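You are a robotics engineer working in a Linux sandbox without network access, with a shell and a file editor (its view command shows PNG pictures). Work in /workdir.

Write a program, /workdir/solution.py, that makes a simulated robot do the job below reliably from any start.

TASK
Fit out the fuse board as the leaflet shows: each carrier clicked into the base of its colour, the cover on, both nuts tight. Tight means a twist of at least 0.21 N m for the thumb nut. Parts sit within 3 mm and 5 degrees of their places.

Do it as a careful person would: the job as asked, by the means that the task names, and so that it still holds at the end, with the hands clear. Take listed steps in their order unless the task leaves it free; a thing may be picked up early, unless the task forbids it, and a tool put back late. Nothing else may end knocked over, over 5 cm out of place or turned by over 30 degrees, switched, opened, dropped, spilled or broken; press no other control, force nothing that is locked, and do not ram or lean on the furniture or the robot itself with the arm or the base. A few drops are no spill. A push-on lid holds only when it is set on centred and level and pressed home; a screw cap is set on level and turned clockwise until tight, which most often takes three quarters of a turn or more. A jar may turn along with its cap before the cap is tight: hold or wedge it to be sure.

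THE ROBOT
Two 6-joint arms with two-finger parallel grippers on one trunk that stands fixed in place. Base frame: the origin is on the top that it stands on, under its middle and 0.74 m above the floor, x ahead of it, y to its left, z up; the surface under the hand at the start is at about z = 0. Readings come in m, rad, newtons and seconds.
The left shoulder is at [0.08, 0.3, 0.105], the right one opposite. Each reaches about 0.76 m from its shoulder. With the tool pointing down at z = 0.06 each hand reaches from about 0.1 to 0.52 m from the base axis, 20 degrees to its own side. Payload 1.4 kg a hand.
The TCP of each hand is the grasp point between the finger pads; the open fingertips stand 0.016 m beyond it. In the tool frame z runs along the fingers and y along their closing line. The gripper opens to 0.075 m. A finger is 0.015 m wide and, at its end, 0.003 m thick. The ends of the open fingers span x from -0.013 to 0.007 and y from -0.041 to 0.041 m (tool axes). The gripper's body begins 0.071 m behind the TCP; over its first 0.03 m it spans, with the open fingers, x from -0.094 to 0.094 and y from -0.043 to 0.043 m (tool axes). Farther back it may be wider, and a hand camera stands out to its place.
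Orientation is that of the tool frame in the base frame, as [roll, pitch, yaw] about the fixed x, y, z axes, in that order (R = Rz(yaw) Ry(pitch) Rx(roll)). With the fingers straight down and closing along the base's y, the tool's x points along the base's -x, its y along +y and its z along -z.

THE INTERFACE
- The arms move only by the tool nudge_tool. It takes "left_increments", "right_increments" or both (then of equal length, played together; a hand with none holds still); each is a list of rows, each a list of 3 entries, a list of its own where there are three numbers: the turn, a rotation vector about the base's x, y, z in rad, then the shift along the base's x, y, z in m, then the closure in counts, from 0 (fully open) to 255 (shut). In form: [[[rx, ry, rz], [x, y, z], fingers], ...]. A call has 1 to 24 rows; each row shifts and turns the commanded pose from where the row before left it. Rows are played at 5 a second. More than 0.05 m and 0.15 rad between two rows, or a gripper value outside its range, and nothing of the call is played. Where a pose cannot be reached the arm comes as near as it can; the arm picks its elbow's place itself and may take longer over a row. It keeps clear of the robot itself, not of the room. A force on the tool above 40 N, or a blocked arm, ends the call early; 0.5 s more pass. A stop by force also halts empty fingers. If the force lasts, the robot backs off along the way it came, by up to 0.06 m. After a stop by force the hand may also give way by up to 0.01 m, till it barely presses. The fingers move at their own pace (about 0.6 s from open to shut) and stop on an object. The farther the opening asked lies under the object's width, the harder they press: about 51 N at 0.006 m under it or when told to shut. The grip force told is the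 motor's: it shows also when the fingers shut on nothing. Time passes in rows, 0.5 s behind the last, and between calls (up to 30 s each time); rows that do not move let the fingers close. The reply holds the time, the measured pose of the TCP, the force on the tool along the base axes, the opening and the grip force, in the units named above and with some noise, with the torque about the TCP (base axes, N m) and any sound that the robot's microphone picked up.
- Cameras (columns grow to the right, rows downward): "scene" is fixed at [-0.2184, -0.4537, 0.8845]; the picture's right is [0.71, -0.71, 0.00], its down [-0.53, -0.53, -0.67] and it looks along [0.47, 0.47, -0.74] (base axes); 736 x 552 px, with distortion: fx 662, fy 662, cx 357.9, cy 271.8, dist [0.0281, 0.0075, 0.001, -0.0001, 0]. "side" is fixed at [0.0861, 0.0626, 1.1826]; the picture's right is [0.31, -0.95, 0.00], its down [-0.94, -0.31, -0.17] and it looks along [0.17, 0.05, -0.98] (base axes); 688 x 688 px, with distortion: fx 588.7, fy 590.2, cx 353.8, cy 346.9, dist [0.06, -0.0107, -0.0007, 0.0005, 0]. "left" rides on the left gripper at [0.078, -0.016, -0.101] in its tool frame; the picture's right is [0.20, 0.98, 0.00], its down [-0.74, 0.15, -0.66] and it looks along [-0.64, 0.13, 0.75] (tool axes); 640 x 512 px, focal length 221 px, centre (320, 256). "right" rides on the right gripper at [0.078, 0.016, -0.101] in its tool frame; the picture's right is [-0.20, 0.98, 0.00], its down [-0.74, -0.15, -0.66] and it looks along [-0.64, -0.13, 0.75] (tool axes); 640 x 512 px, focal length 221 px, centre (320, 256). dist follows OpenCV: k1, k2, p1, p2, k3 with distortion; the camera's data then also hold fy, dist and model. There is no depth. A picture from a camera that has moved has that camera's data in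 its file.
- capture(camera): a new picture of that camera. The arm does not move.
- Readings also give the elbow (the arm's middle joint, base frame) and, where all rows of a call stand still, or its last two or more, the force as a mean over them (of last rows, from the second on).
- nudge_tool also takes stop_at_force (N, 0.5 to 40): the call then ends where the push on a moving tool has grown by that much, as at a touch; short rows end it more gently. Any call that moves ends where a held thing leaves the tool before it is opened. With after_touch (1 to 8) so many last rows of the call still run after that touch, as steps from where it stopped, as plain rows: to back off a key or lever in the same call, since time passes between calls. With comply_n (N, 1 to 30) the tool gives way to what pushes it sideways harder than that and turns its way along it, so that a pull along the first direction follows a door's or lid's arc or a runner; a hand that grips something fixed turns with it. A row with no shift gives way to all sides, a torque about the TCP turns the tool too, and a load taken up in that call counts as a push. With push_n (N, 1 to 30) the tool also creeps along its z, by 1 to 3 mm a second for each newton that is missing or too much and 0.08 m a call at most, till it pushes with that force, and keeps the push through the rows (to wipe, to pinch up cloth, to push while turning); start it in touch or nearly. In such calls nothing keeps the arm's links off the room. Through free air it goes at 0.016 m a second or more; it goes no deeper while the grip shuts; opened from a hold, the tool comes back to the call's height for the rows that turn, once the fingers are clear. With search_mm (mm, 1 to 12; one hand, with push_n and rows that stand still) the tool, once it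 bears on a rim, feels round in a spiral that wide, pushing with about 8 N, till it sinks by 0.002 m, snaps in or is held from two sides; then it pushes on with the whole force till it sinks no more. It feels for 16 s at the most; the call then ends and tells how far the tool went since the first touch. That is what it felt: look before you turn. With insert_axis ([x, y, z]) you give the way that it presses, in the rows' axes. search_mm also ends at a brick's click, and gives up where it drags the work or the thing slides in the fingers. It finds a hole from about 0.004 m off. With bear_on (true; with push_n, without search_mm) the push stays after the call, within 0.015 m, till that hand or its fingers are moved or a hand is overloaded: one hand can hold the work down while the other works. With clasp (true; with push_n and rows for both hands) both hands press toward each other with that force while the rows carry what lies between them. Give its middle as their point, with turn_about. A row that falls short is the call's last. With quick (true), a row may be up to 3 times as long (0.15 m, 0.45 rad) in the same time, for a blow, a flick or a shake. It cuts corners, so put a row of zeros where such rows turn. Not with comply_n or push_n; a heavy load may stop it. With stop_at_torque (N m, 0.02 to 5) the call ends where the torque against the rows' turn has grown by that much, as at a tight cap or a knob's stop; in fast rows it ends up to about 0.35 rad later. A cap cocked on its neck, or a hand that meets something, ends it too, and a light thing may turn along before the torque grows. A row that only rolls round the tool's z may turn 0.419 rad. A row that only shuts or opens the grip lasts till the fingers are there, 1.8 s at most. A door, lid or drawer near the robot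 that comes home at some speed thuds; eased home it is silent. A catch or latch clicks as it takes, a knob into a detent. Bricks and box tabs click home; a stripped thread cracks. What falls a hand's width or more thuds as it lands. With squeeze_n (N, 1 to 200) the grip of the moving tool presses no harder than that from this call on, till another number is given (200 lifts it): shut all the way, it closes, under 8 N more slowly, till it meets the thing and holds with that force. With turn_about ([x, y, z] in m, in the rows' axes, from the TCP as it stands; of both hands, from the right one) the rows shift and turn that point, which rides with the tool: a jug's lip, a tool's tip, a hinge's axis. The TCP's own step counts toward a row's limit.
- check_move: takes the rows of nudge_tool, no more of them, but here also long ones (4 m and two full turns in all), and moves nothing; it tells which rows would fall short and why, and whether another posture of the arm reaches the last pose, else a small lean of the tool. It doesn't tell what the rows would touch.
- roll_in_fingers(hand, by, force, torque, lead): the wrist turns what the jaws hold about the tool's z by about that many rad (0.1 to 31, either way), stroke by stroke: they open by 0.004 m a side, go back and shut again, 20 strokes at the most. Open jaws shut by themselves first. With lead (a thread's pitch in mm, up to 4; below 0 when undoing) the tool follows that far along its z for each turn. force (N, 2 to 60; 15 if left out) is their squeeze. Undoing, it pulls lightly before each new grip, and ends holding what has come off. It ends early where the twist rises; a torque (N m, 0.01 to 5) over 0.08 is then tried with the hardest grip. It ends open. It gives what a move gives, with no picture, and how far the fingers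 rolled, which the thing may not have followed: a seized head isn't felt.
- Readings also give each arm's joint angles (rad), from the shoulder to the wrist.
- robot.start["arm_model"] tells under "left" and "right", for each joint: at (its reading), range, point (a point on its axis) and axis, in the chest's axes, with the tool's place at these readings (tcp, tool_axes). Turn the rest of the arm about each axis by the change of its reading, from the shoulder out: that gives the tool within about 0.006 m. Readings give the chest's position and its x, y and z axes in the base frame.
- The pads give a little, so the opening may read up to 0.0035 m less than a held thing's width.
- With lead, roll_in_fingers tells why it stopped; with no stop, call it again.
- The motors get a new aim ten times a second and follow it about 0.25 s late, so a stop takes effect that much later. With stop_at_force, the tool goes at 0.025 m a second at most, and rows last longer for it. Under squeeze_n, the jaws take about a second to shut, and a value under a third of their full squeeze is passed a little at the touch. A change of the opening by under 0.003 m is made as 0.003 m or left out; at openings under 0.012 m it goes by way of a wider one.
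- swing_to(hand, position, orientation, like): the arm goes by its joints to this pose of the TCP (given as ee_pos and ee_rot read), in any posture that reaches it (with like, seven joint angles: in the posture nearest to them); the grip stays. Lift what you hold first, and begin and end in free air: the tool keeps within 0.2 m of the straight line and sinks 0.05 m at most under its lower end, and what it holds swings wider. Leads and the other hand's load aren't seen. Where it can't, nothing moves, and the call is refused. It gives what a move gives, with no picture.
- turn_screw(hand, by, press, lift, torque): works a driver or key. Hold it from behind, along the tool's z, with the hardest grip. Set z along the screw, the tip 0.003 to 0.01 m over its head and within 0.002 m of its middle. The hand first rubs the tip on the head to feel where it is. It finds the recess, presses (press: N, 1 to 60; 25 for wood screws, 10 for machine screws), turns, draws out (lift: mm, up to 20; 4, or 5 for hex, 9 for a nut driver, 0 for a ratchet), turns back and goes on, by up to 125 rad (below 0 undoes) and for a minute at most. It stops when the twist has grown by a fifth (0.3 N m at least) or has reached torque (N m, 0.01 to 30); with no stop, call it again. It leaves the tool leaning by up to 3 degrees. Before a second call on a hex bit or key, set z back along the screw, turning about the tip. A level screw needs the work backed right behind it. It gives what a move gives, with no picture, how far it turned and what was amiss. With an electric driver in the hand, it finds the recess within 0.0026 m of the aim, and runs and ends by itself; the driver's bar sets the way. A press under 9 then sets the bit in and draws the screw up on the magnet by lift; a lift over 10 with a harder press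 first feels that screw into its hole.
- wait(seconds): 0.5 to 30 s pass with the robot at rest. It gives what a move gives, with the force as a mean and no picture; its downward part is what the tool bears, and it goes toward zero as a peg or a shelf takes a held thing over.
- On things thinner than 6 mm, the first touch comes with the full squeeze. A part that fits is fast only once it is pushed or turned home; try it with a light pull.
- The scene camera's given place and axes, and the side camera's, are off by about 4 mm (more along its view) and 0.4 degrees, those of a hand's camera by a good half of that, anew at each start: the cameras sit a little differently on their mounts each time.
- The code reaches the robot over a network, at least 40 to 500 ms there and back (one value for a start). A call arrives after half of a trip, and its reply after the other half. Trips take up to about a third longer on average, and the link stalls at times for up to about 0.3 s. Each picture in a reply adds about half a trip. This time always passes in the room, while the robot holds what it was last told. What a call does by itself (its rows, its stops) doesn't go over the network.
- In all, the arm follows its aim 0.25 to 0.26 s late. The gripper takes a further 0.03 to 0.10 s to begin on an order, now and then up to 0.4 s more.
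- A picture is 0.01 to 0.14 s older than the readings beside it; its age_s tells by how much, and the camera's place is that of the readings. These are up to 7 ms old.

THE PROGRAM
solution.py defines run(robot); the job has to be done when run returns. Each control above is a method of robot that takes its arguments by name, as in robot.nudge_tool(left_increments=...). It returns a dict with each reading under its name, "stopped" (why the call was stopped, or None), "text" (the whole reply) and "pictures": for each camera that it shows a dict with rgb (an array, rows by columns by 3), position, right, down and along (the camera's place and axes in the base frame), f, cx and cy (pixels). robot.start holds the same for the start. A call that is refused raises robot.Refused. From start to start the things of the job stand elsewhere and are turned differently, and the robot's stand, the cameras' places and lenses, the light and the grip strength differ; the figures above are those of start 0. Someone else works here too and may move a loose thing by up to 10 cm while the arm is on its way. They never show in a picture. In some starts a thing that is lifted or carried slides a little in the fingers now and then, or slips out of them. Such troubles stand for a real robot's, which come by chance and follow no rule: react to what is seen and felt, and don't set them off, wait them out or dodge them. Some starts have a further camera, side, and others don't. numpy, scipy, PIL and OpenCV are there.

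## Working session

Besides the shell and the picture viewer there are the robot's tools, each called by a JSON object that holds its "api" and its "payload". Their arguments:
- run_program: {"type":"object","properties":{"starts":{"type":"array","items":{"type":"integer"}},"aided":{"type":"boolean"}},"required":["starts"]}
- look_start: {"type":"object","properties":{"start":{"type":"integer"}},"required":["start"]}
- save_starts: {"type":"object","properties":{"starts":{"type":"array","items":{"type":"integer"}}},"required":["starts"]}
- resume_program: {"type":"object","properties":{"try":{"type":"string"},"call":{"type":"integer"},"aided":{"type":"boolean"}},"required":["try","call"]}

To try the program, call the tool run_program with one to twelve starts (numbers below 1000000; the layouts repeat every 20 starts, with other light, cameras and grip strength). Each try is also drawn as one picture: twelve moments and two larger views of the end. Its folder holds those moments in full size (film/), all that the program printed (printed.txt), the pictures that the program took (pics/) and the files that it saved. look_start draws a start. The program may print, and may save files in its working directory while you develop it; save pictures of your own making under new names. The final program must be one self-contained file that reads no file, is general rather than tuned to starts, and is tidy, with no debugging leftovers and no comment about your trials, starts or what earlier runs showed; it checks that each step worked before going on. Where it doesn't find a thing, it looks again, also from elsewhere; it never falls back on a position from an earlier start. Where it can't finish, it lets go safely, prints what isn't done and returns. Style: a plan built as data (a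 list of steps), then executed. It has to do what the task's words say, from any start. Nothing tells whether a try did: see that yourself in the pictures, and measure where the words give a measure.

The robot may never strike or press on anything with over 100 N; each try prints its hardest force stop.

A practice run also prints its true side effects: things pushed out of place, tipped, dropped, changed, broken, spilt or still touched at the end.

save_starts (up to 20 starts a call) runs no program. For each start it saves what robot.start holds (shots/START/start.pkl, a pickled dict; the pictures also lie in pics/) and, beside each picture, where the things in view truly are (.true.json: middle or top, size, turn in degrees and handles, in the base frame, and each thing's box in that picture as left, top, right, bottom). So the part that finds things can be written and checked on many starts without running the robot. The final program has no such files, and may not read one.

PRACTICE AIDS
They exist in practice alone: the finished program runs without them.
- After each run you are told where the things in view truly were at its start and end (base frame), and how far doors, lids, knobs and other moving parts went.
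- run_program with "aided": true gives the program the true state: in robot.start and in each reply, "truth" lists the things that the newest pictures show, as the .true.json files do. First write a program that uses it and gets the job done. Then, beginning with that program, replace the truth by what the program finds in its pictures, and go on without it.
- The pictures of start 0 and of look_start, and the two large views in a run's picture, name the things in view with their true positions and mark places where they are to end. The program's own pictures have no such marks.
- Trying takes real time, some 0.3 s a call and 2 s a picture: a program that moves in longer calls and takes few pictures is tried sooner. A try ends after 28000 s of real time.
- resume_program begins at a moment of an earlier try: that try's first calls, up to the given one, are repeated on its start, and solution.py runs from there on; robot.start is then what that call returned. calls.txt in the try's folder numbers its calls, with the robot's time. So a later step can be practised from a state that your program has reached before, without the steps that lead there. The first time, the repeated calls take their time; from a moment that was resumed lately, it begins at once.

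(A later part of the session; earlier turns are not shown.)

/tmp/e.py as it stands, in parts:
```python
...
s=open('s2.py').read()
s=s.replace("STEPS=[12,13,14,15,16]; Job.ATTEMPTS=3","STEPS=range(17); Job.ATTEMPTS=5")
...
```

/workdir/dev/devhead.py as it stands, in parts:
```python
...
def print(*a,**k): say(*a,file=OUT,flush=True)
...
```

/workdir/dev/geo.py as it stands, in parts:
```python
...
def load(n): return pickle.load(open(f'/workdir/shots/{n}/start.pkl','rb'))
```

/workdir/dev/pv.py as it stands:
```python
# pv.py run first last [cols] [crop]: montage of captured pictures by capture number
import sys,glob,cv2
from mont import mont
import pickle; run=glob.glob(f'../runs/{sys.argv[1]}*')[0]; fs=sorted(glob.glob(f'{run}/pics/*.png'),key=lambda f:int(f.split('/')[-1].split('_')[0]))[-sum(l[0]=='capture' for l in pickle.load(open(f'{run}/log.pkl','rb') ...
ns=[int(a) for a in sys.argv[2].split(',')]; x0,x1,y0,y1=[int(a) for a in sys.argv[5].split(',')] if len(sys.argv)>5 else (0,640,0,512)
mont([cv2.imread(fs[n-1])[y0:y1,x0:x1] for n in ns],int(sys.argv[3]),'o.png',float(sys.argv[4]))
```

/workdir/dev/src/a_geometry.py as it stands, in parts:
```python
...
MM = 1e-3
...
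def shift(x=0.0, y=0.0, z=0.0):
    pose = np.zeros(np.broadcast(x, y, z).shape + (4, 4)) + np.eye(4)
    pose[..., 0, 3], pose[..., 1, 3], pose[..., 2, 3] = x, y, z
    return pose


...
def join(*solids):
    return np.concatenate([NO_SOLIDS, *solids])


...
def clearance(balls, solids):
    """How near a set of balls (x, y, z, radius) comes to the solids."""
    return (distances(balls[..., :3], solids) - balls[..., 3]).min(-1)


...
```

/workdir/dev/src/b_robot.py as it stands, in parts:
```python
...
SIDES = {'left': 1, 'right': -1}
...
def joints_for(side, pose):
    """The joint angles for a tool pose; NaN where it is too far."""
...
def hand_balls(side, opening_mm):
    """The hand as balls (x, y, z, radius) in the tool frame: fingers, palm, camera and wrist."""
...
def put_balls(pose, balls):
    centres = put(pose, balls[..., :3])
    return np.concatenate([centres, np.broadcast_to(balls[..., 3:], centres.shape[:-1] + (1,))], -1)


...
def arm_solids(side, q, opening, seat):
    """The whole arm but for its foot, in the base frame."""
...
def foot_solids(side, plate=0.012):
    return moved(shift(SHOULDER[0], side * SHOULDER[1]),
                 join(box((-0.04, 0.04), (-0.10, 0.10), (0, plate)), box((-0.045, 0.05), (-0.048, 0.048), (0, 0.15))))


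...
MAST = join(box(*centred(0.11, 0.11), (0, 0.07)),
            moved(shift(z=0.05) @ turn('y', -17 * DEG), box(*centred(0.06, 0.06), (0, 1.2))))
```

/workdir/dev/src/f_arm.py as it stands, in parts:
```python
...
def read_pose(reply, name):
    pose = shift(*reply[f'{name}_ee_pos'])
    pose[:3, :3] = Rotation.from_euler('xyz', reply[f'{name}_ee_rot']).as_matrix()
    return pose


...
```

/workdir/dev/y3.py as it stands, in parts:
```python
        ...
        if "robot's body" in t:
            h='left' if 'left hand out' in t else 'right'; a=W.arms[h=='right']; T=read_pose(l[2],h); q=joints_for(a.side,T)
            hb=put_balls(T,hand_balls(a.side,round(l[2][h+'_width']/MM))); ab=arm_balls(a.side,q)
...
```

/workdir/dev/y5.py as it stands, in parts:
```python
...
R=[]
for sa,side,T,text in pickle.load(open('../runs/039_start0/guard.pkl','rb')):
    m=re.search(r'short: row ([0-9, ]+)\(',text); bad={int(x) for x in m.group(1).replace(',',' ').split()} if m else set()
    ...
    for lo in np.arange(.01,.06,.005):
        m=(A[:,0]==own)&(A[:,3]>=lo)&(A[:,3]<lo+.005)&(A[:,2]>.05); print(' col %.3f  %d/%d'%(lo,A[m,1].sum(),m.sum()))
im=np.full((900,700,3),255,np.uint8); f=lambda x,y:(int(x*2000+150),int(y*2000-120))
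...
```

View /workdir/dev/o.png

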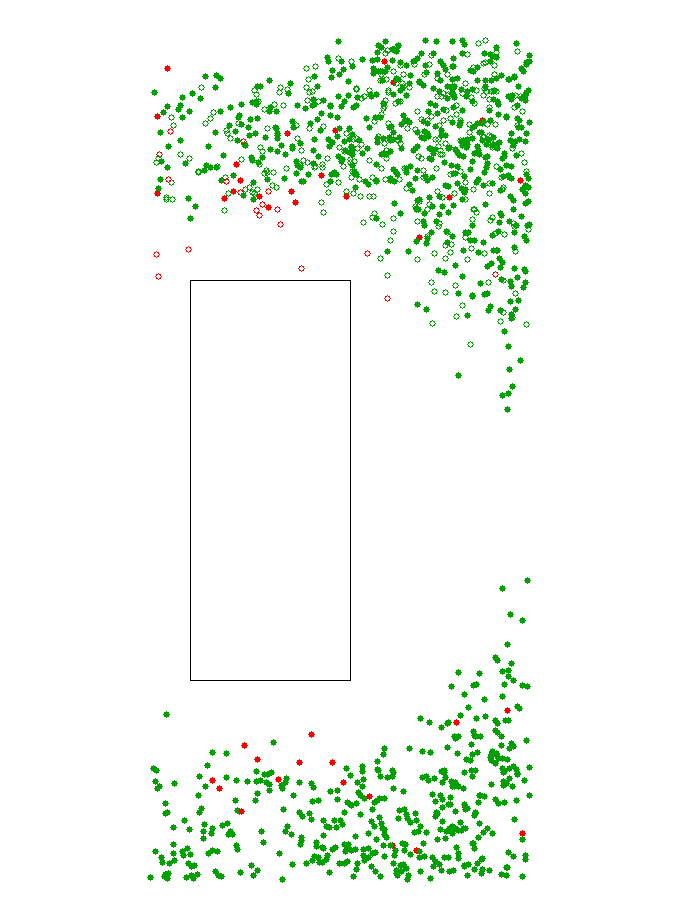

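```bash
cd /workdir/dev; sed -n '/^def arm_solids/,/^$/p;/^def link_poses/,/^$/p;/^MAST/,/^$/p' src/b_robot.py; cat > y6.py <<'E'
exec(open('off.py').read())
import re
L=pickle.load(open('../runs/037_start242/log.pkl','rb'))
for i in (160,172,174,178,188,197,200,211,1784):
    r=L[i][2]; h='left' if 'left hand out' in r['text'] else 'right'; s=SIDES[h]; o='left' if s<0 else 'right'
    T=read_pose(r,h); hb=put_balls(T,hand_balls(s,round(r[h+'_width']/MM))); ql=joints_for(1,read_pose(r,'left'))
    S=arm_solids(1,ql,.004,np.eye(4)); c=np.array([clearance(b[None],foot_solids(1)[1:]) for b in hb]); k=c.argmin()
    print(i,h,'to left arm',[round(1e3*float(clearance(hb,x[None]))) for x in S[:3]],'nearest col',(hb[k]*1e3).round(),'ql',ql.round(2))
# all rows of the probing: first failing only
rows=[]
S0=pickle.load(open('../runs/039_start0/guard.pkl','rb'))
for sa,side,T,text in S0:
    m=re.search(r'short: row ([0-9, ]+)\(row (\d+): ([^;]*);',text); f=int(m.group(2)) if m else 99; why=m.group(3) if m else ''
    P=(shift(z=np.array([.1,0,.1]))@T[:,None]).reshape(-1,4,4)
    for i,t in enumerate(P):
        if i%3==1 and i+1<=f and (i+1<f or 'body' in why):
            path=shift(z=np.linspace(0,.1,6))@t; hb=put_balls(path,hand_balls(sa,36)); Pl,C=foot_solids(side)
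            rows.append((sa==side,i+1==f,clearance(hb,Pl[None]).min(),clearance(hb,C[None]).min(),clearance(hb,MAST).min(),*(t[:3,3]*(1,side,1))))
A=np.array(rows,float); print(A[A[:,1]>0].round(3))
for own in (1,0):
  for lo in np.arange(.0,.06,.005):
    m=(A[:,0]==own)&(A[:,3]>=lo)&(A[:,3]<lo+.005)&(A[:,2]>.025); print(own,' col %.3f  %d/%d'%(lo,A[m,1].sum(),m.sum()))
E
python y6.py
```

```text
def link_poses(side, q):
    """The six links and, last, the tool."""
    pose, poses = shift(*SHOULDER * (1, side, 1)), []
    for (step, axis), angle in zip(LINKS, np.moveaxis(q, -1, 0)):
        pose = pose @ shift(*step) @ turn(axis, angle)
        poses.append(pose)
    return poses + [pose @ shift(*WRIST_TO_TCP)]

def arm_solids(side, q, opening, seat):
    """The whole arm but for its foot, in the base frame."""
    links = link_poses(side, q)
    return join(moved(links[1], UPPER_ARM),
                moved(links[2], box((-0.10, -0.02), (-0.042, 0.042), (-0.04, 0.28))),
                moved(links[3], box((-0.08, 0.03), (-0.04, 0.04), (-0.03, 0.11))),
                moved(links[6] @ seat, join(hand_solids(opening), wrist_solids(side))))

MAST = join(box(*centred(0.11, 0.11), (0, 0.07)),
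            moved(shift(z=0.05) @ turn('y', -17 * DEG), box(*centred(0.06, 0.06), (0, 1.2))))
160 right to left arm [31, 71, 156] nearest col [ 82. 227. 169.   0.] ql [ 0.17 -0.41  1.85  1.32 -0.   -0.  ]
172 right to left arm [50, 137, 138] nearest col [116. 217. 169.   0.] ql [ 0.18 -0.41  1.85  1.32  0.   -0.  ]
174 right to left arm [50, 138, 139] nearest col [116. 216. 167.   0.] ql [ 0.18 -0.41  1.85  1.32  0.   -0.  ]
178 right to left arm [50, 138, 139] nearest col [116. 216. 166.   0.] ql [ 0.18 -0.41  1.85  1.32  0.   -0.  ]
188 right to left arm [33, 79, 168] nearest col [ 68. 224. 172.   0.] ql [ 0.17 -0.41  1.85  1.31  0.   -0.  ]
197 right to left arm [35, 89, 129] nearest col [110. 229. 156.   0.] ql [ 0.17 -0.41  1.85  1.31  0.   -0.  ]
200 right to left arm [35, 90, 129] nearest col [110. 230. 156.   0.] ql [ 0.17 -0.41  1.85  1.31  0.   -0.  ]
211 left to left arm [19, -17, -70] nearest col [153. 243. 181.  21.] ql [-1.52 -0.46  2.37  1.29  0.06  0.97]
1784 right to left arm [39, 121, 125] nearest col [111. 225. 158.   0.] ql [ 0.16 -0.41  1.85  1.31  0.   -0.  ]
[[1.    1.    0.033 0.021 0.314 0.121 0.483 0.038]
 [0.    1.    0.019 0.063 0.013 0.053 0.165 0.045]
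 [1.    1.    0.015 0.023 0.316 0.186 0.477 0.032]
 [1.    1.    0.064 0.015 0.033 0.122 0.101 0.045]
 [1.    1.    0.019 0.014 0.053 0.086 0.148 0.022]
 [0.    1.    0.02  0.027 0.031 0.019 0.185 0.047]
 [1.    1.    0.019 0.033 0.056 0.037 0.159 0.034]
 [1.    1.    0.024 0.015 0.308 0.133 0.485 0.046]
 [1.    1.    0.037 0.035 0.328 0.158 0.464 0.015]
 [0.    1.    0.016 0.014 0.019 0.003 0.187 0.045]
 [1.    1.    0.027 0.022 0.018 0.004 0.118 0.023]
 [1.    1.    0.022 0.048 0.341 0.097 0.451 0.024]
 [1.    1.    0.022 0.014 0.046 0.093 0.125 0.026]
 [0.    1.    0.019 0.016 0.044 0.109 0.187 0.045]
 [0.    1.    0.046 0.062 0.019 0.01  0.126 0.04 ]
 [1.    1.    0.023 0.029 0.037 0.043 0.142 0.017]
 [1.    1.    0.02  0.036 0.056 0.042 0.156 0.033]
 [1.    1.    0.018 0.035 0.041 0.166 0.12  0.044]
 [1.    1.    0.028 0.029 0.322 0.11  0.458 0.04 ]
 [1.    1.    0.019 0.03  0.323 0.075 0.441 0.038]
 [0.    1.    0.019 0.012 0.026 0.119 0.209 0.047]
 [1.    1.    0.015 0.048 0.034 0.15  0.159 0.015]
 [1.    1.    0.023 0.033 0.058 0.071 0.156 0.043]
 [1.    1.    0.03  0.016 0.302 0.179 0.415 0.041]
 [1.    1.    0.023 0.04  0.014 0.009 0.094 0.026]
 [1.    1.    0.022 0.023 0.302 0.054 0.44  0.042]
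 [1.    1.    0.026 0.015 0.041 0.069 0.127 0.029]
 [1.    1.    0.015 0.019 0.312 0.064 0.45  0.017]
 [0.    1.    0.016 0.047 0.024 0.064 0.165 0.038]
 [1.    1.    0.029 0.023 0.021 0.117 0.091 0.029]
 [1.    1.    0.018 0.027 0.32  0.153 0.421 0.029]
 [0.    1.    0.02  0.051 0.024 0.055 0.168 0.047]
 [1.    1.    0.018 0.037 0.055 0.098 0.158 0.026]
 [1.    1.    0.019 0.013 0.289 0.091 0.441 0.035]
 [1.    1.    0.017 0.018 0.065 0.073 0.161 0.036]
 [1.    1.    0.016 0.031 0.043 0.059 0.164 0.039]
 [0.    1.    0.017 0.028 0.029 0.045 0.156 0.015]
 [1.    1.    0.015 0.021 0.306 0.081 0.427 0.045]
 [1.    1.    0.026 0.012 0.305 0.046 0.466 0.021]
 [0.    1.    0.017 0.015 0.017 0.004 0.198 0.044]
 [1.    1.    0.018 0.045 0.045 0.004 0.157 0.026]
 [1.    1.    0.019 0.047 0.041 0.055 0.158 0.036]
 [1.    1.    0.018 0.023 0.061 0.045 0.15  0.029]
 [1.    1.    0.016 0.016 0.282 0.047 0.433 0.044]
 [0.    1.    0.018 0.015 0.059 0.076 0.194 0.047]
 [0.    1.    0.024 0.014 0.062 0.173 0.197 0.034]
 [0.    1.    0.021 0.034 0.039 0.038 0.151 0.022]]
1  col 0.000  0/0
1  col 0.005  0/0
1  col 0.010  2/23
1  col 0.015  2/56
1  col 0.020  3/44
1  col 0.025  1/40
1  col 0.030  0/61
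1  col 0.035  1/66
1  col 0.040  0/57
1  col 0.045  0/55
1  col 0.050  0/69
1  col 0.055  0/52
0  col 0.000  0/0
0  col 0.005  0/0
0  col 0.010  0/1
0  col 0.015  0/0
0  col 0.020  0/5
0  col 0.025  0/10
0  col 0.030  0/3
0  col 0.035  0/5
0  col 0.040  0/13
0  col 0.045  0/18
0  col 0.050  0/14
0  col 0.055  0/9
```

```bash
cd /workdir/dev; python - <<'E'
import glob,re
for f in sorted(glob.glob('../runs/03[4-7]_*/out.txt')):
    L=open(f).read().split('\n'); cur=''; o=[]
    for i,l in enumerate(L):
        if l.startswith('=='): cur=l[3:].split(' t=')[0]
        if 'since the first touch' in l and 'nut' in cur:
            nxt=L[i+1:i+4]; m=re.search(r'\[([-0-9., ]+)\] \|',l)
            lo=[x for x in nxt[:2] if 'loca' in x]
            o.append('%s[%s] %s'%(cur[4],nxt[0][7:22],(re.search(r's\d.\d+ c-?\d.\d+',lo[0]).group(0)+' z'+lo[0].split(']')[1].split()[-1]+' '+lo[0].split()[-1]) if lo else '-'))
    print(f[8:20],' | '.join(o))
E
python pv.py 037_start253 185,186,187 3 2 200,440,130,330; sed -n '/^def nut_shape/,/^$/p;/^HOOD/p;/^HANDLE/p;/^PANEL/p;/^STUDS/p;/^NUT_/p;/^def board_shape/,/^$/p;/^HOLE_X/p' src/c_shapes.py
```

```text
034_start201 l[3.4 11.6 5.4] - | l[0.5 -2.6 1.7] s0.73 c0.77 z0.102 t0 | r[0.3 -4.0 8.1] s0.72 c0.72 z0.102 t0
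034_start202 l[3.8 -1.0 8.9] s0.75 c0.58 z0.102 t0 | r[0.4 -0.3 1.2] s0.68 c0.77 z0.102 t0
034_start203 l[2.3 -2.5 10.8] s0.66 c0.67 z0.102 t0 | r[2.6 -0.9 2.4] s0.72 c0.77 z0.102 t0
034_start204 l[2.0 -2.7 7.3] s0.73 c0.88 z0.102 t0 | r[1.5 -1.5 0.3] s0.73 c1.00 z0.102 t0
034_start205 l[1.9 -0.5 11.7] s0.60 c0.48 z0.102 t0 | l[3.0 12.2 7.4] - | l[1.9 -0.1 0.4] s0.74 c0.87 z0.102 t0 | r[2.3 -1.7 5.0] s0.70 c0.77 z0.102 t0
034_start206 
034_start207 
034_start208 
034_start210 
034_start215 
035_start209 l[8.6 3.4 3.8] s0.38 c0.11 z0.075 t0 | l[1.2 -0.5 1.2] s0.76 c0.79 z0.102 t0
035_start210 l[2.0 -2.1 1.4] s0.78 c0.73 z0.102 t0
035_start211 l[2.3 -3.9 8.7] s0.76 c0.72 z0.102 t0 | r[3.3 -2.2 7.9] s0.76 c0.71 z0.102 t0
035_start212 l[0.7 -0.7 2.0] s0.75 c0.79 z0.102 t0 | r[2.3 -0.4 9.4] s0.73 c0.79 z0.102 t0
035_start213 l[1.8 -3.2 11.8] s0.78 c0.49 z0.102 t0 | r[1.4 -1.3 6.9] s0.76 c0.98 z0.102 t0
035_start214 l[1.7 -3.2 5.8] s0.74 c0.90 z0.102 t0 | r[2.7 -2.6 8.9] s0.74 c0.42 z0.102 t0
035_start216 r[0.3 -0.7 0.3] s0.73 c0.79 z0.102 t0
035_start217 l[6.9 9.8 11.2] - | l[4.8 -1.2 3.7] s0.77 c0.54 z0.102 t0 | r[0.3 -0.7 1.2] s0.77 c0.79 z0.102 t0
035_start218 l[1.8 -3.2 8.9] s0.72 c0.61 z0.102 t0 | r[2.8 -3.6 5.9] s0.74 c0.78 z0.102 t0
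035_start219 l[3.4 -3.1 10.8] s0.79 c0.31 z0.102 t0 | r[6.0 12.8 9.3] - | r[1.3 15.5 9.2] - | r[4.6 3.0 5.7] s0.79 c0.76 z0.102 t0
036_start229 l[0.5 -2.4 2.8] s0.90 c0.79 z0.102 t0 | r[1.9 -2.6 9.0] s0.80 c0.68 z0.102 t0
036_start230 l[1.4 -2.8 8.6] s0.83 c0.43 z0.102 t0 | r[2.2 -4.0 9.9] s0.79 c0.44 z0.102 t0
036_start231 l[2.8 -4.2 2.2] s0.82 c1.00 z0.102 t0 | r[3.0 -2.5 10.1] s0.86 c0.59 z0.102 t0
036_start232 l[0.4 -2.1 1.6] s0.88 c0.98 z0.102 t0 | r[3.3 -4.9 8.4] s0.85 c0.63 z0.102 t0
036_start233 l[0.8 -1.8 8.4] s0.86 c0.37 z0.102 t0 | r[0.6 -1.3 2.5] s0.83 c0.80 z0.102 t0
036_start234 l[0.3 -2.7 3.1] s0.86 c0.99 z0.102 t0 | r[2.6 -2.6 11.2] s0.83 c-0.09 z0.102 t0
036_start236 l[1.6 -3.7 7.5] s0.86 c0.73 z0.102 t0 | r[2.0 -2.8 5.2] s0.76 c0.67 z0.102 t0
036_start237 l[3.3 -2.3 11.8] s0.82 c0.19 z0.102 t0 | r[1.0 -2.7 2.5] s0.84 c0.77 z0.102 t0
036_start238 l[0.5 -0.8 1.8] s0.83 c0.78 z0.102 t0 | r[0.9 -1.7 0.9] s0.81 c0.77 z0.102 t0
036_start239 l[2.3 -2.8 8.7] s0.83 c0.48 z0.102 t0 | r[2.2 -2.2 5.3] s0.79 c0.65 z0.102 t0
037_start240 l[2.7 11.0 6.6] - | l[2.1 -2.3 2.1] s0.86 c0.91 z0.102 t0 | r[3.4 -2.7 7.0] s0.83 c0.74 z0.102 t0
037_start242 l[3.6 -2.3 7.9] s0.83 c0.40 z0.102 t0 | r[1.3 -3.2 2.4] s0.87 c0.80 z0.102 t0
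037_start245 l[3.3 -0.5 12.2] s0.89 c-0.08 z0.102 t0 | r[0.9 -2.9 3.2] s0.84 c0.93 z0.102 t0
037_start246 l[1.4 -2.5 6.3] s0.81 c0.73 z0.102 t0 | r[3.0 -2.9 11.9] s0.82 c0.54 z0.102 t0
037_start247 l[2.4 -2.8 10.3] s0.85 c0.37 z0.102 t0 | r[2.4 -1.9 6.2] s0.84 c0.68 z0.102 t0
037_start248 l[3.6 11.2 8.5] - | l[1.9 -2.7 3.4] s0.86 c0.72 z0.102 t0 | r[3.8 -3.8 11.1] s0.79 c-0.08 z0.102 t0
037_start250 l[0.6 -1.8 2.0] s0.84 c0.73 z0.102 t0 | r[2.0 -1.8 1.1] s0.86 c0.12 z0.102 t0
037_start253 l[1.8 -3.9 10.6] s0.82 c0.25 z0.102 t0 | r[11.7 7.9 6.4] s0.44 c0.63 z0.1 t40
037_start255 l[0.8 -0.3 0.8] s0.78 c0.66 z0.102 t0 | r[2.3 -2.6 2.9] s0.82 c0.75 z0.102 t0
037_start256 l[1.4 -3.0 7.4] s0.85 c0.72 z0.102 t0 | r[2.7 -4.1 7.0] s0.83 c0.73 z0.102 t0
NUT_RADIUS = 0.015
NUT_HEIGHT = 0.016
def nut_shape(colour):
    """A knurled disc on a collar."""
    neck, top = -0.0023, NUT_HEIGHT / 2
    knurl = stack([circle(radius, 24) for radius in (0.0155, 0.0155, 0.0143)], (neck, top - 0.0008, top))
    slab = box(*centred(2 * NUT_RADIUS, 0.0116), (neck, top))
    knurl.solids = join(*[moved(turn('z', angle * DEG), slab) for angle in range(0, 180, 30)])
    shape = knurl + prism(circle(0.0085), (-top, neck)) + marking(circle(0.0042, 10), top)
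    ring, others = np.r_[circle(0.008, 8), circle(0.012, 12)], np.r_[circle(0.0005, 3), circle(0.021, 15)]
    return replace(shape, pale=True).painted(colour, np.c_[ring, np.full(20, top)], np.c_[others, np.full(18, top)])

HOOD = (-0.15, 0.15), (-0.037, 0.037), (0, 0.046)
HANDLE = (-0.0294, 0.0294), (-0.0077, 0.0077), (0.046, 0.0636)
HOLE_X = 0.132
PANEL_TOP = 0.041
PANEL = (-0.1022, 0.048), (-0.1597, 0.1597), (0.0115, PANEL_TOP)
STUDS = shift(0.0007, 0.132), shift(0.0007, -0.132)
def board_shape():
    shape = marking(corners(*LEGEND), PANEL_TOP + 0.001) + block(*PANEL) + block(*PLATE)
    shape.solids = join(shape.solids, box(*BAR))
    for colour in COLOURS:
        shape += marking(corners(*centred(*POCKET_SIZE)) + (0, pocket_y(colour)), PANEL_TOP)
    for stud in STUDS:
        shape += (prism(circle(0.007), (PANEL_TOP, POST_TOP)) + prism(circle(0.0028), (POST_TOP, STUD_TOP))).at(stud)
    level = PANEL_TOP, PANEL_TOP
    around = skin(np.add(LEGEND[0], (-0.016, 0.008)), np.add(LEGEND[1], (-0.02, 0.02)), level, 0.008)
    beside = distances(around, box(*LEGEND, (0, 1))) > 0.003
    return shape.painted('white', skin(*np.add(LEGEND, (0.003, -0.003)), level, 0.008), around[beside])
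```

View /workdir/dev/o.png

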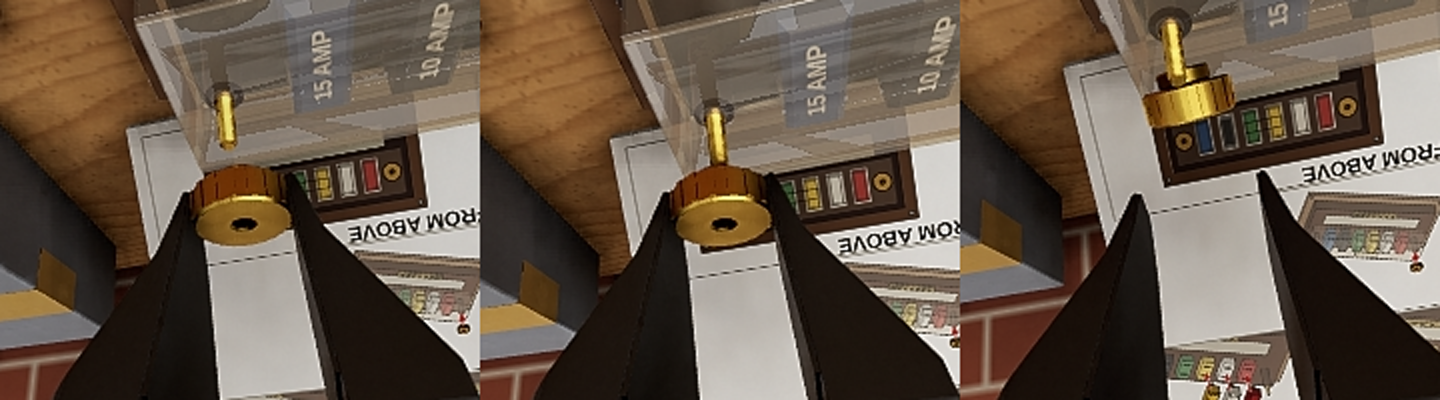

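```bash
cd /workdir/dev; cat drops.py | head -20; for r in 034 035 036 037; do python drops.py $r | cut -c1-210; done; python - <<'E'
import glob,re,numpy as np,collections
D=collections.defaultdict(list); C=collections.defaultdict(list)
for f in sorted(glob.glob('../runs/03[67]_*/out.txt')):
    L=open(f).read().split('\n'); cur=''; st=0
    for i,l in enumerate(L):
        if l.startswith('=='): cur=l.split(' t=')[0].split()[-1]; st=0
        if l.startswith('  meas') : st=1
        if l.startswith('  offs') and st==1:
            a,b,c=map(float,l.split()[1:])
            if b<dict(base=3,carrier=10.5,cover=4,nut=8)[cur]: D[cur].append((a,b,c)); st=2
        if l.startswith('  loca') and st==2: C[cur].append([float(x) for x in re.search(r's(\d.\d+) c(-?\d.\d+) n(\d+)',l).groups()]); st=0
for k,v in D.items(): v=np.array(v); print(k,len(v),np.sort(v[:,0])[-6:],np.sort(v[:,1])[-6:],'support',np.sort(np.array(C[k])[:,0])[:8])
E
```

```text
import pickle,glob,numpy as np,sys
for f in sorted(glob.glob('../runs/0*/log.pkl')):
    if f.split('/')[2]<sys.argv[1]: continue
    log=[l for l in pickle.load(open(f,'rb')) if 'refused' not in l[2]]
    for i,(n,k,r) in enumerate(log):
        if r.get('stopped') and 'left the tool' in r['stopped']:
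            h='left' if 'left_increments' in k else 'right'; inc=k[h+'_increments']; p=[l[2] for l in log[:i] if 'left_width' in l[2]][-1]
            print(f.split('/')[2],i,'t%.0f'%r['t'],h,'w%.0f'%(p[h+'_width']*1e3),r['stopped'][:22],'of',len(inc),'from',np.round(p[h+'_ee_pos'],2),'at',np.round(r[h+'_ee_pos'],2),'goal',np.round(np.array(p[h+'_ee_pos'])+np.sum([x[1] for x in inc],0),2),[a for a in k if 'incr' not in a],'thud' in r['text'])
034_start201 136 t286 left w21 stopped in row 5 (left of 5 from [0.24 0.06 0.03] at [0.24 0.06 0.06] goal [0.24 0.05 0.07] [] False
034_start201 571 t1059 right w23 stopped in row 4 (righ of 7 from [0.29 0.07 0.07] at [0.29 0.07 0.05] goal [0.28 0.07 0.02] ['stop_at_force'] False
034_start205 100 t214 left w21 stopped in row 5 (left of 5 from [0.11 0.02 0.04] at [0.11 0.02 0.07] goal [0.11 0.01 0.08] [] False
034_start205 575 t1068 left w60 stopped in row 5 (left of 6 from [0.27 0.43 0.11] at [0.27 0.42 0.23] goal [0.26 0.41 0.24] [] False
035_start209 116 t299 left w28 stopped in row 2 (left of 2 from [0.53 0.19 0.13] at [0.54 0.18 0.12] goal [0.53 0.19 0.13] ['push_n', 'search_mm', 'insert_axis'] False
036_start231 640 t1262 left w29 stopped in row 8 (left of 14 from [0.27 0.01 0.05] at [0.42 0.04 0.12] goal [0.51 0.14 0.16] [] False
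037_start250 1086 t2716 left w47 stopped in row 1 (righ of 1 from [0.39 0.14 0.08] at [0.39 0.14 0.08] goal [0.39 0.14 0.08] ['squeeze_n'] False
037_start256 154 t366 right w21 stopped in row 5 (righ of 12 from [ 0.31 -0.03  0.06] at [ 0.36 -0.01  0.1 ] goal [ 0.45 -0.03  0.18] [] False
037_start256 719 t1565 left w29 stopped in row 6 (left of 14 from [ 0.27 -0.03  0.05] at [ 0.34 -0.01  0.09] goal [0.43 0.05 0.17] [] False
035_start209 116 t299 left w28 stopped in row 2 (left of 2 from [0.53 0.19 0.13] at [0.54 0.18 0.12] goal [0.53 0.19 0.13] ['push_n', 'search_mm', 'insert_axis'] False
036_start231 640 t1262 left w29 stopped in row 8 (left of 14 from [0.27 0.01 0.05] at [0.42 0.04 0.12] goal [0.51 0.14 0.16] [] False
037_start250 1086 t2716 left w47 stopped in row 1 (righ of 1 from [0.39 0.14 0.08] at [0.39 0.14 0.08] goal [0.39 0.14 0.08] ['squeeze_n'] False
037_start256 154 t366 right w21 stopped in row 5 (righ of 12 from [ 0.31 -0.03  0.06] at [ 0.36 -0.01  0.1 ] goal [ 0.45 -0.03  0.18] [] False
037_start256 719 t1565 left w29 stopped in row 6 (left of 14 from [ 0.27 -0.03  0.05] at [ 0.34 -0.01  0.09] goal [0.43 0.05 0.17] [] False
036_start231 640 t1262 left w29 stopped in row 8 (left of 14 from [0.27 0.01 0.05] at [0.42 0.04 0.12] goal [0.51 0.14 0.16] [] False
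037_start250 1086 t2716 left w47 stopped in row 1 (righ of 1 from [0.39 0.14 0.08] at [0.39 0.14 0.08] goal [0.39 0.14 0.08] ['squeeze_n'] False
037_start256 154 t366 right w21 stopped in row 5 (righ of 12 from [ 0.31 -0.03  0.06] at [ 0.36 -0.01  0.1 ] goal [ 0.45 -0.03  0.18] [] False
037_start256 719 t1565 left w29 stopped in row 6 (left of 14 from [ 0.27 -0.03  0.05] at [ 0.34 -0.01  0.09] goal [0.43 0.05 0.17] [] False
037_start250 1086 t2716 left w47 stopped in row 1 (righ of 1 from [0.39 0.14 0.08] at [0.39 0.14 0.08] goal [0.39 0.14 0.08] ['squeeze_n'] False
037_start256 154 t366 right w21 stopped in row 5 (righ of 12 from [ 0.31 -0.03  0.06] at [ 0.36 -0.01  0.1 ] goal [ 0.45 -0.03  0.18] [] False
037_start256 719 t1565 left w29 stopped in row 6 (left of 14 from [ 0.27 -0.03  0.05] at [ 0.34 -0.01  0.09] goal [0.43 0.05 0.17] [] False
base 118 [3.3 3.4 3.9 3.9 3.9 4. ] [-0.   0.   0.1  0.2  0.4  0.7] support [0.64 0.67 0.67 0.69 0.71 0.71 0.71 0.73]
carrier 119 [ 3.1  3.1  3.5 11.  13.2 13.3] [8.1 8.2 8.4 8.6 8.7 8.8] support [0.58 0.59 0.64 0.66 0.66 0.67 0.67 0.68]
cover 20 [5.4 5.9 6.2 6.5 6.6 8.6] [0.4 0.7 0.9 1.1 2.1 3.5] support [0.48 0.58 0.63 0.65 0.66 0.66 0.66 0.67]
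nut 40 [ 3.3  3.3  3.4  3.6  3.8 11.7] [-1.7 -1.3 -0.8 -0.5 -0.3  7.9] support [0.44 0.76 0.78 0.79 0.79 0.79 0.8  0.81]
```

```bash
cd /workdir/dev; sed -n 128,172p ../runs/037_start247/out.txt | grep -v "^line" | cut -c1-190; sed -n '/def learn_level/,/^$/p' src/e_calibration.py; grep -n "^BAR\|^PLATE\|^LEGEND" src/c_shapes.py
```

```text
  loca 458#113 bf1 s0.74 c1.00 n123 [ 0.5399 -0.0386  0.0696] rrier [0.533, -0.031, 0.062] y90.0 t0
  offs 1.1 2.1 0.8
== the green carrier t=926 call 458 cpu 231
  pick green carrier [ 0.46  -0.302  0.031] rx12:0.77
  loca 465#115 bf1 s0.52 c0.86 n112 [ 0.4544 -0.2946  0.0268] rrier [0.45, -0.289, 0.026] y-21.0 t0
!!the green carrier: the green carrier is not seen in the hand
  meas 477#117 bf1 59/45/46 hold [ 0.52 -0.63 -2.55  0.4   0.38  2.15] w21.0 rel [-299.1   19.2   47.9] rrier [0.234, -0.029, 0.043] y-24.0 t0
   [478 1014s] stopped in row 7 (right hand): the force on the tool changed by as much as was asked; the commanded pose now lies on the row's line, as far along as the tool got
  pick green carrier [ 0.242 -0.028  0.012] le6:0.74
  loca 488#119 bf1 s0.72 c0.93 n142 [ 0.2404 -0.0336  0.024 ] rrier [0.232, -0.031, 0.019] y-22.0 t0
  meas 494#120 bf1 67/68/68 hold [-0.31 -0.26 -0.09  0.21 -0.07  0.18] w47.0 rel [-300.6   15.2   51.1] rrier [0.233, -0.035, 0.045] y-22.0 t1
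  meas 497#121 bf1 65/65/57 hold [-0.35 -0.24 -0.    0.45 -0.14  0.26] w47.0 rel [-294.4    9.1  209.2] rrier [0.24, -0.044, 0.21] y20.0 t94
  loca 501#122 bf1 s0.53 c0.69 n80 [ 0.2476 -0.0419  0.2104] rrier [0.241, -0.043, 0.211] y21.0 t95
  loca 503#123 bf1 s0.63 c0.61 n105 [ 0.2473 -0.0428  0.2138] rrier [0.241, -0.043, 0.211] y21.0 t95
  meas 510#124 bf0 52/59/46 hold [ 0.24 -0.01  3.11 -0.77  0.85 -0.1 ] w21.2 rel [-293.9   12.2  212.7] rrier [0.241, -0.043, 0.211] y21.0 t95
== the green carrier t=1085 call 510 cpu 324
  meas 516#125 bf1 62/65/62 hold [-0.45  0.09  2.85 -0.46  0.8   0.05] w21.0 rel [ -1.3 -16.5 104.7] rrier [0.532, -0.067, 0.109] y91.0 t176
  meas 521#126 bf1 72/62/54 hold [-0.35  0.15  2.86 -0.91  1.33 -0.03] w21.0 rel [ -1.6 -22.   83.3] rrier [0.532, -0.073, 0.088] y91.0 t171
  offs 13.3 2.2 3.0
  offs 13.3 2.2 3.0
  offs 13.6 3.1 2.7
  offs 15.1 3.4 2.5
!!the green carrier: it does not click
== the green carrier t=1127 call 531 cpu 327
  meas 533#127 bf1 62/62/50 hold [-0.11  0.11  2.16  0.23  1.48  0.53] w21.0 rel [ -1.1 -19.6 108.6] rrier [0.533, -0.07, 0.113] y90.0 t176
  meas 538#128 bf1 70/70/57 hold [-0.15  0.11  1.93  0.6   0.69  0.34] w21.0 rel [ -0.4 -20.8  85.2] rrier [0.534, -0.071, 0.089] y91.0 t170
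  offs 13.2 2.2 2.5
  offs 13.2 2.2 2.5
  offs 14.6 3.0 2.4
  offs 14.7 3.4 2.0
!!the green carrier: it does not click
== the green carrier t=1154 call 548 cpu 329
  meas 550#129 bf1 72/66/64 hold [-0.38  0.17  2.03 -0.56  0.34  0.72] w21.0 rel [ -0.8 -18.2 111.6] rrier [0.533, -0.069, 0.115] y91.0 t176
  meas 554#130 bf1 71/73/44 hold [-0.2   0.42  1.58 -2.34 -0.04  0.6 ] w21.0 rel [ -1.5 -20.9  80.4] rrier [0.533, -0.072, 0.084] y91.0 t172
  offs 11.0 2.8 2.1
  offs 11.0 2.8 2.1
  offs 11.7 3.8 2.1
  offs 11.3 3.6 1.7
!!the green carrier: it does not click
  meas 567#131 bf1 58/57/61 hold [-0.15 -0.04  9.29  0.14 15.59  0.81] w21.0 rel [-246.7    6.8   55.5] rrier [0.286, -0.042, 0.066] y101.0 t177
  pick green carrier [ 0.294 -0.045  0.026] rs30:0.86
    def learn_level(self, side, q, point):
        """A point that was seen here may lie on the bench; if that is likely, correct the filter by it."""
        seen, noise = put(inv(self.hand(side, q)), point), 2 * MM
        slopes = (put(self.hand(side, q, self.nudged()), seen)[None, :, 2] - point[2]) / self.NUDGE
        if point[2] ** 2 < 2.5 ** 2 * (slopes @ self.covariance @ slopes.T + noise ** 2):
            self.correct(slopes, np.eye(1) / noise ** 2, -point[2:] / noise ** 2)

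175:PLATE = (-0.1221, 0.0667), (-0.1795, 0.1795), (0, 0.0115)
176:LEGEND = (-0.0796, -0.0431), (-0.1251, 0.1251)
177:BAR = (-0.095, -0.0835), (-0.0595, 0.0595), (PANEL_TOP, 0.0483)
```

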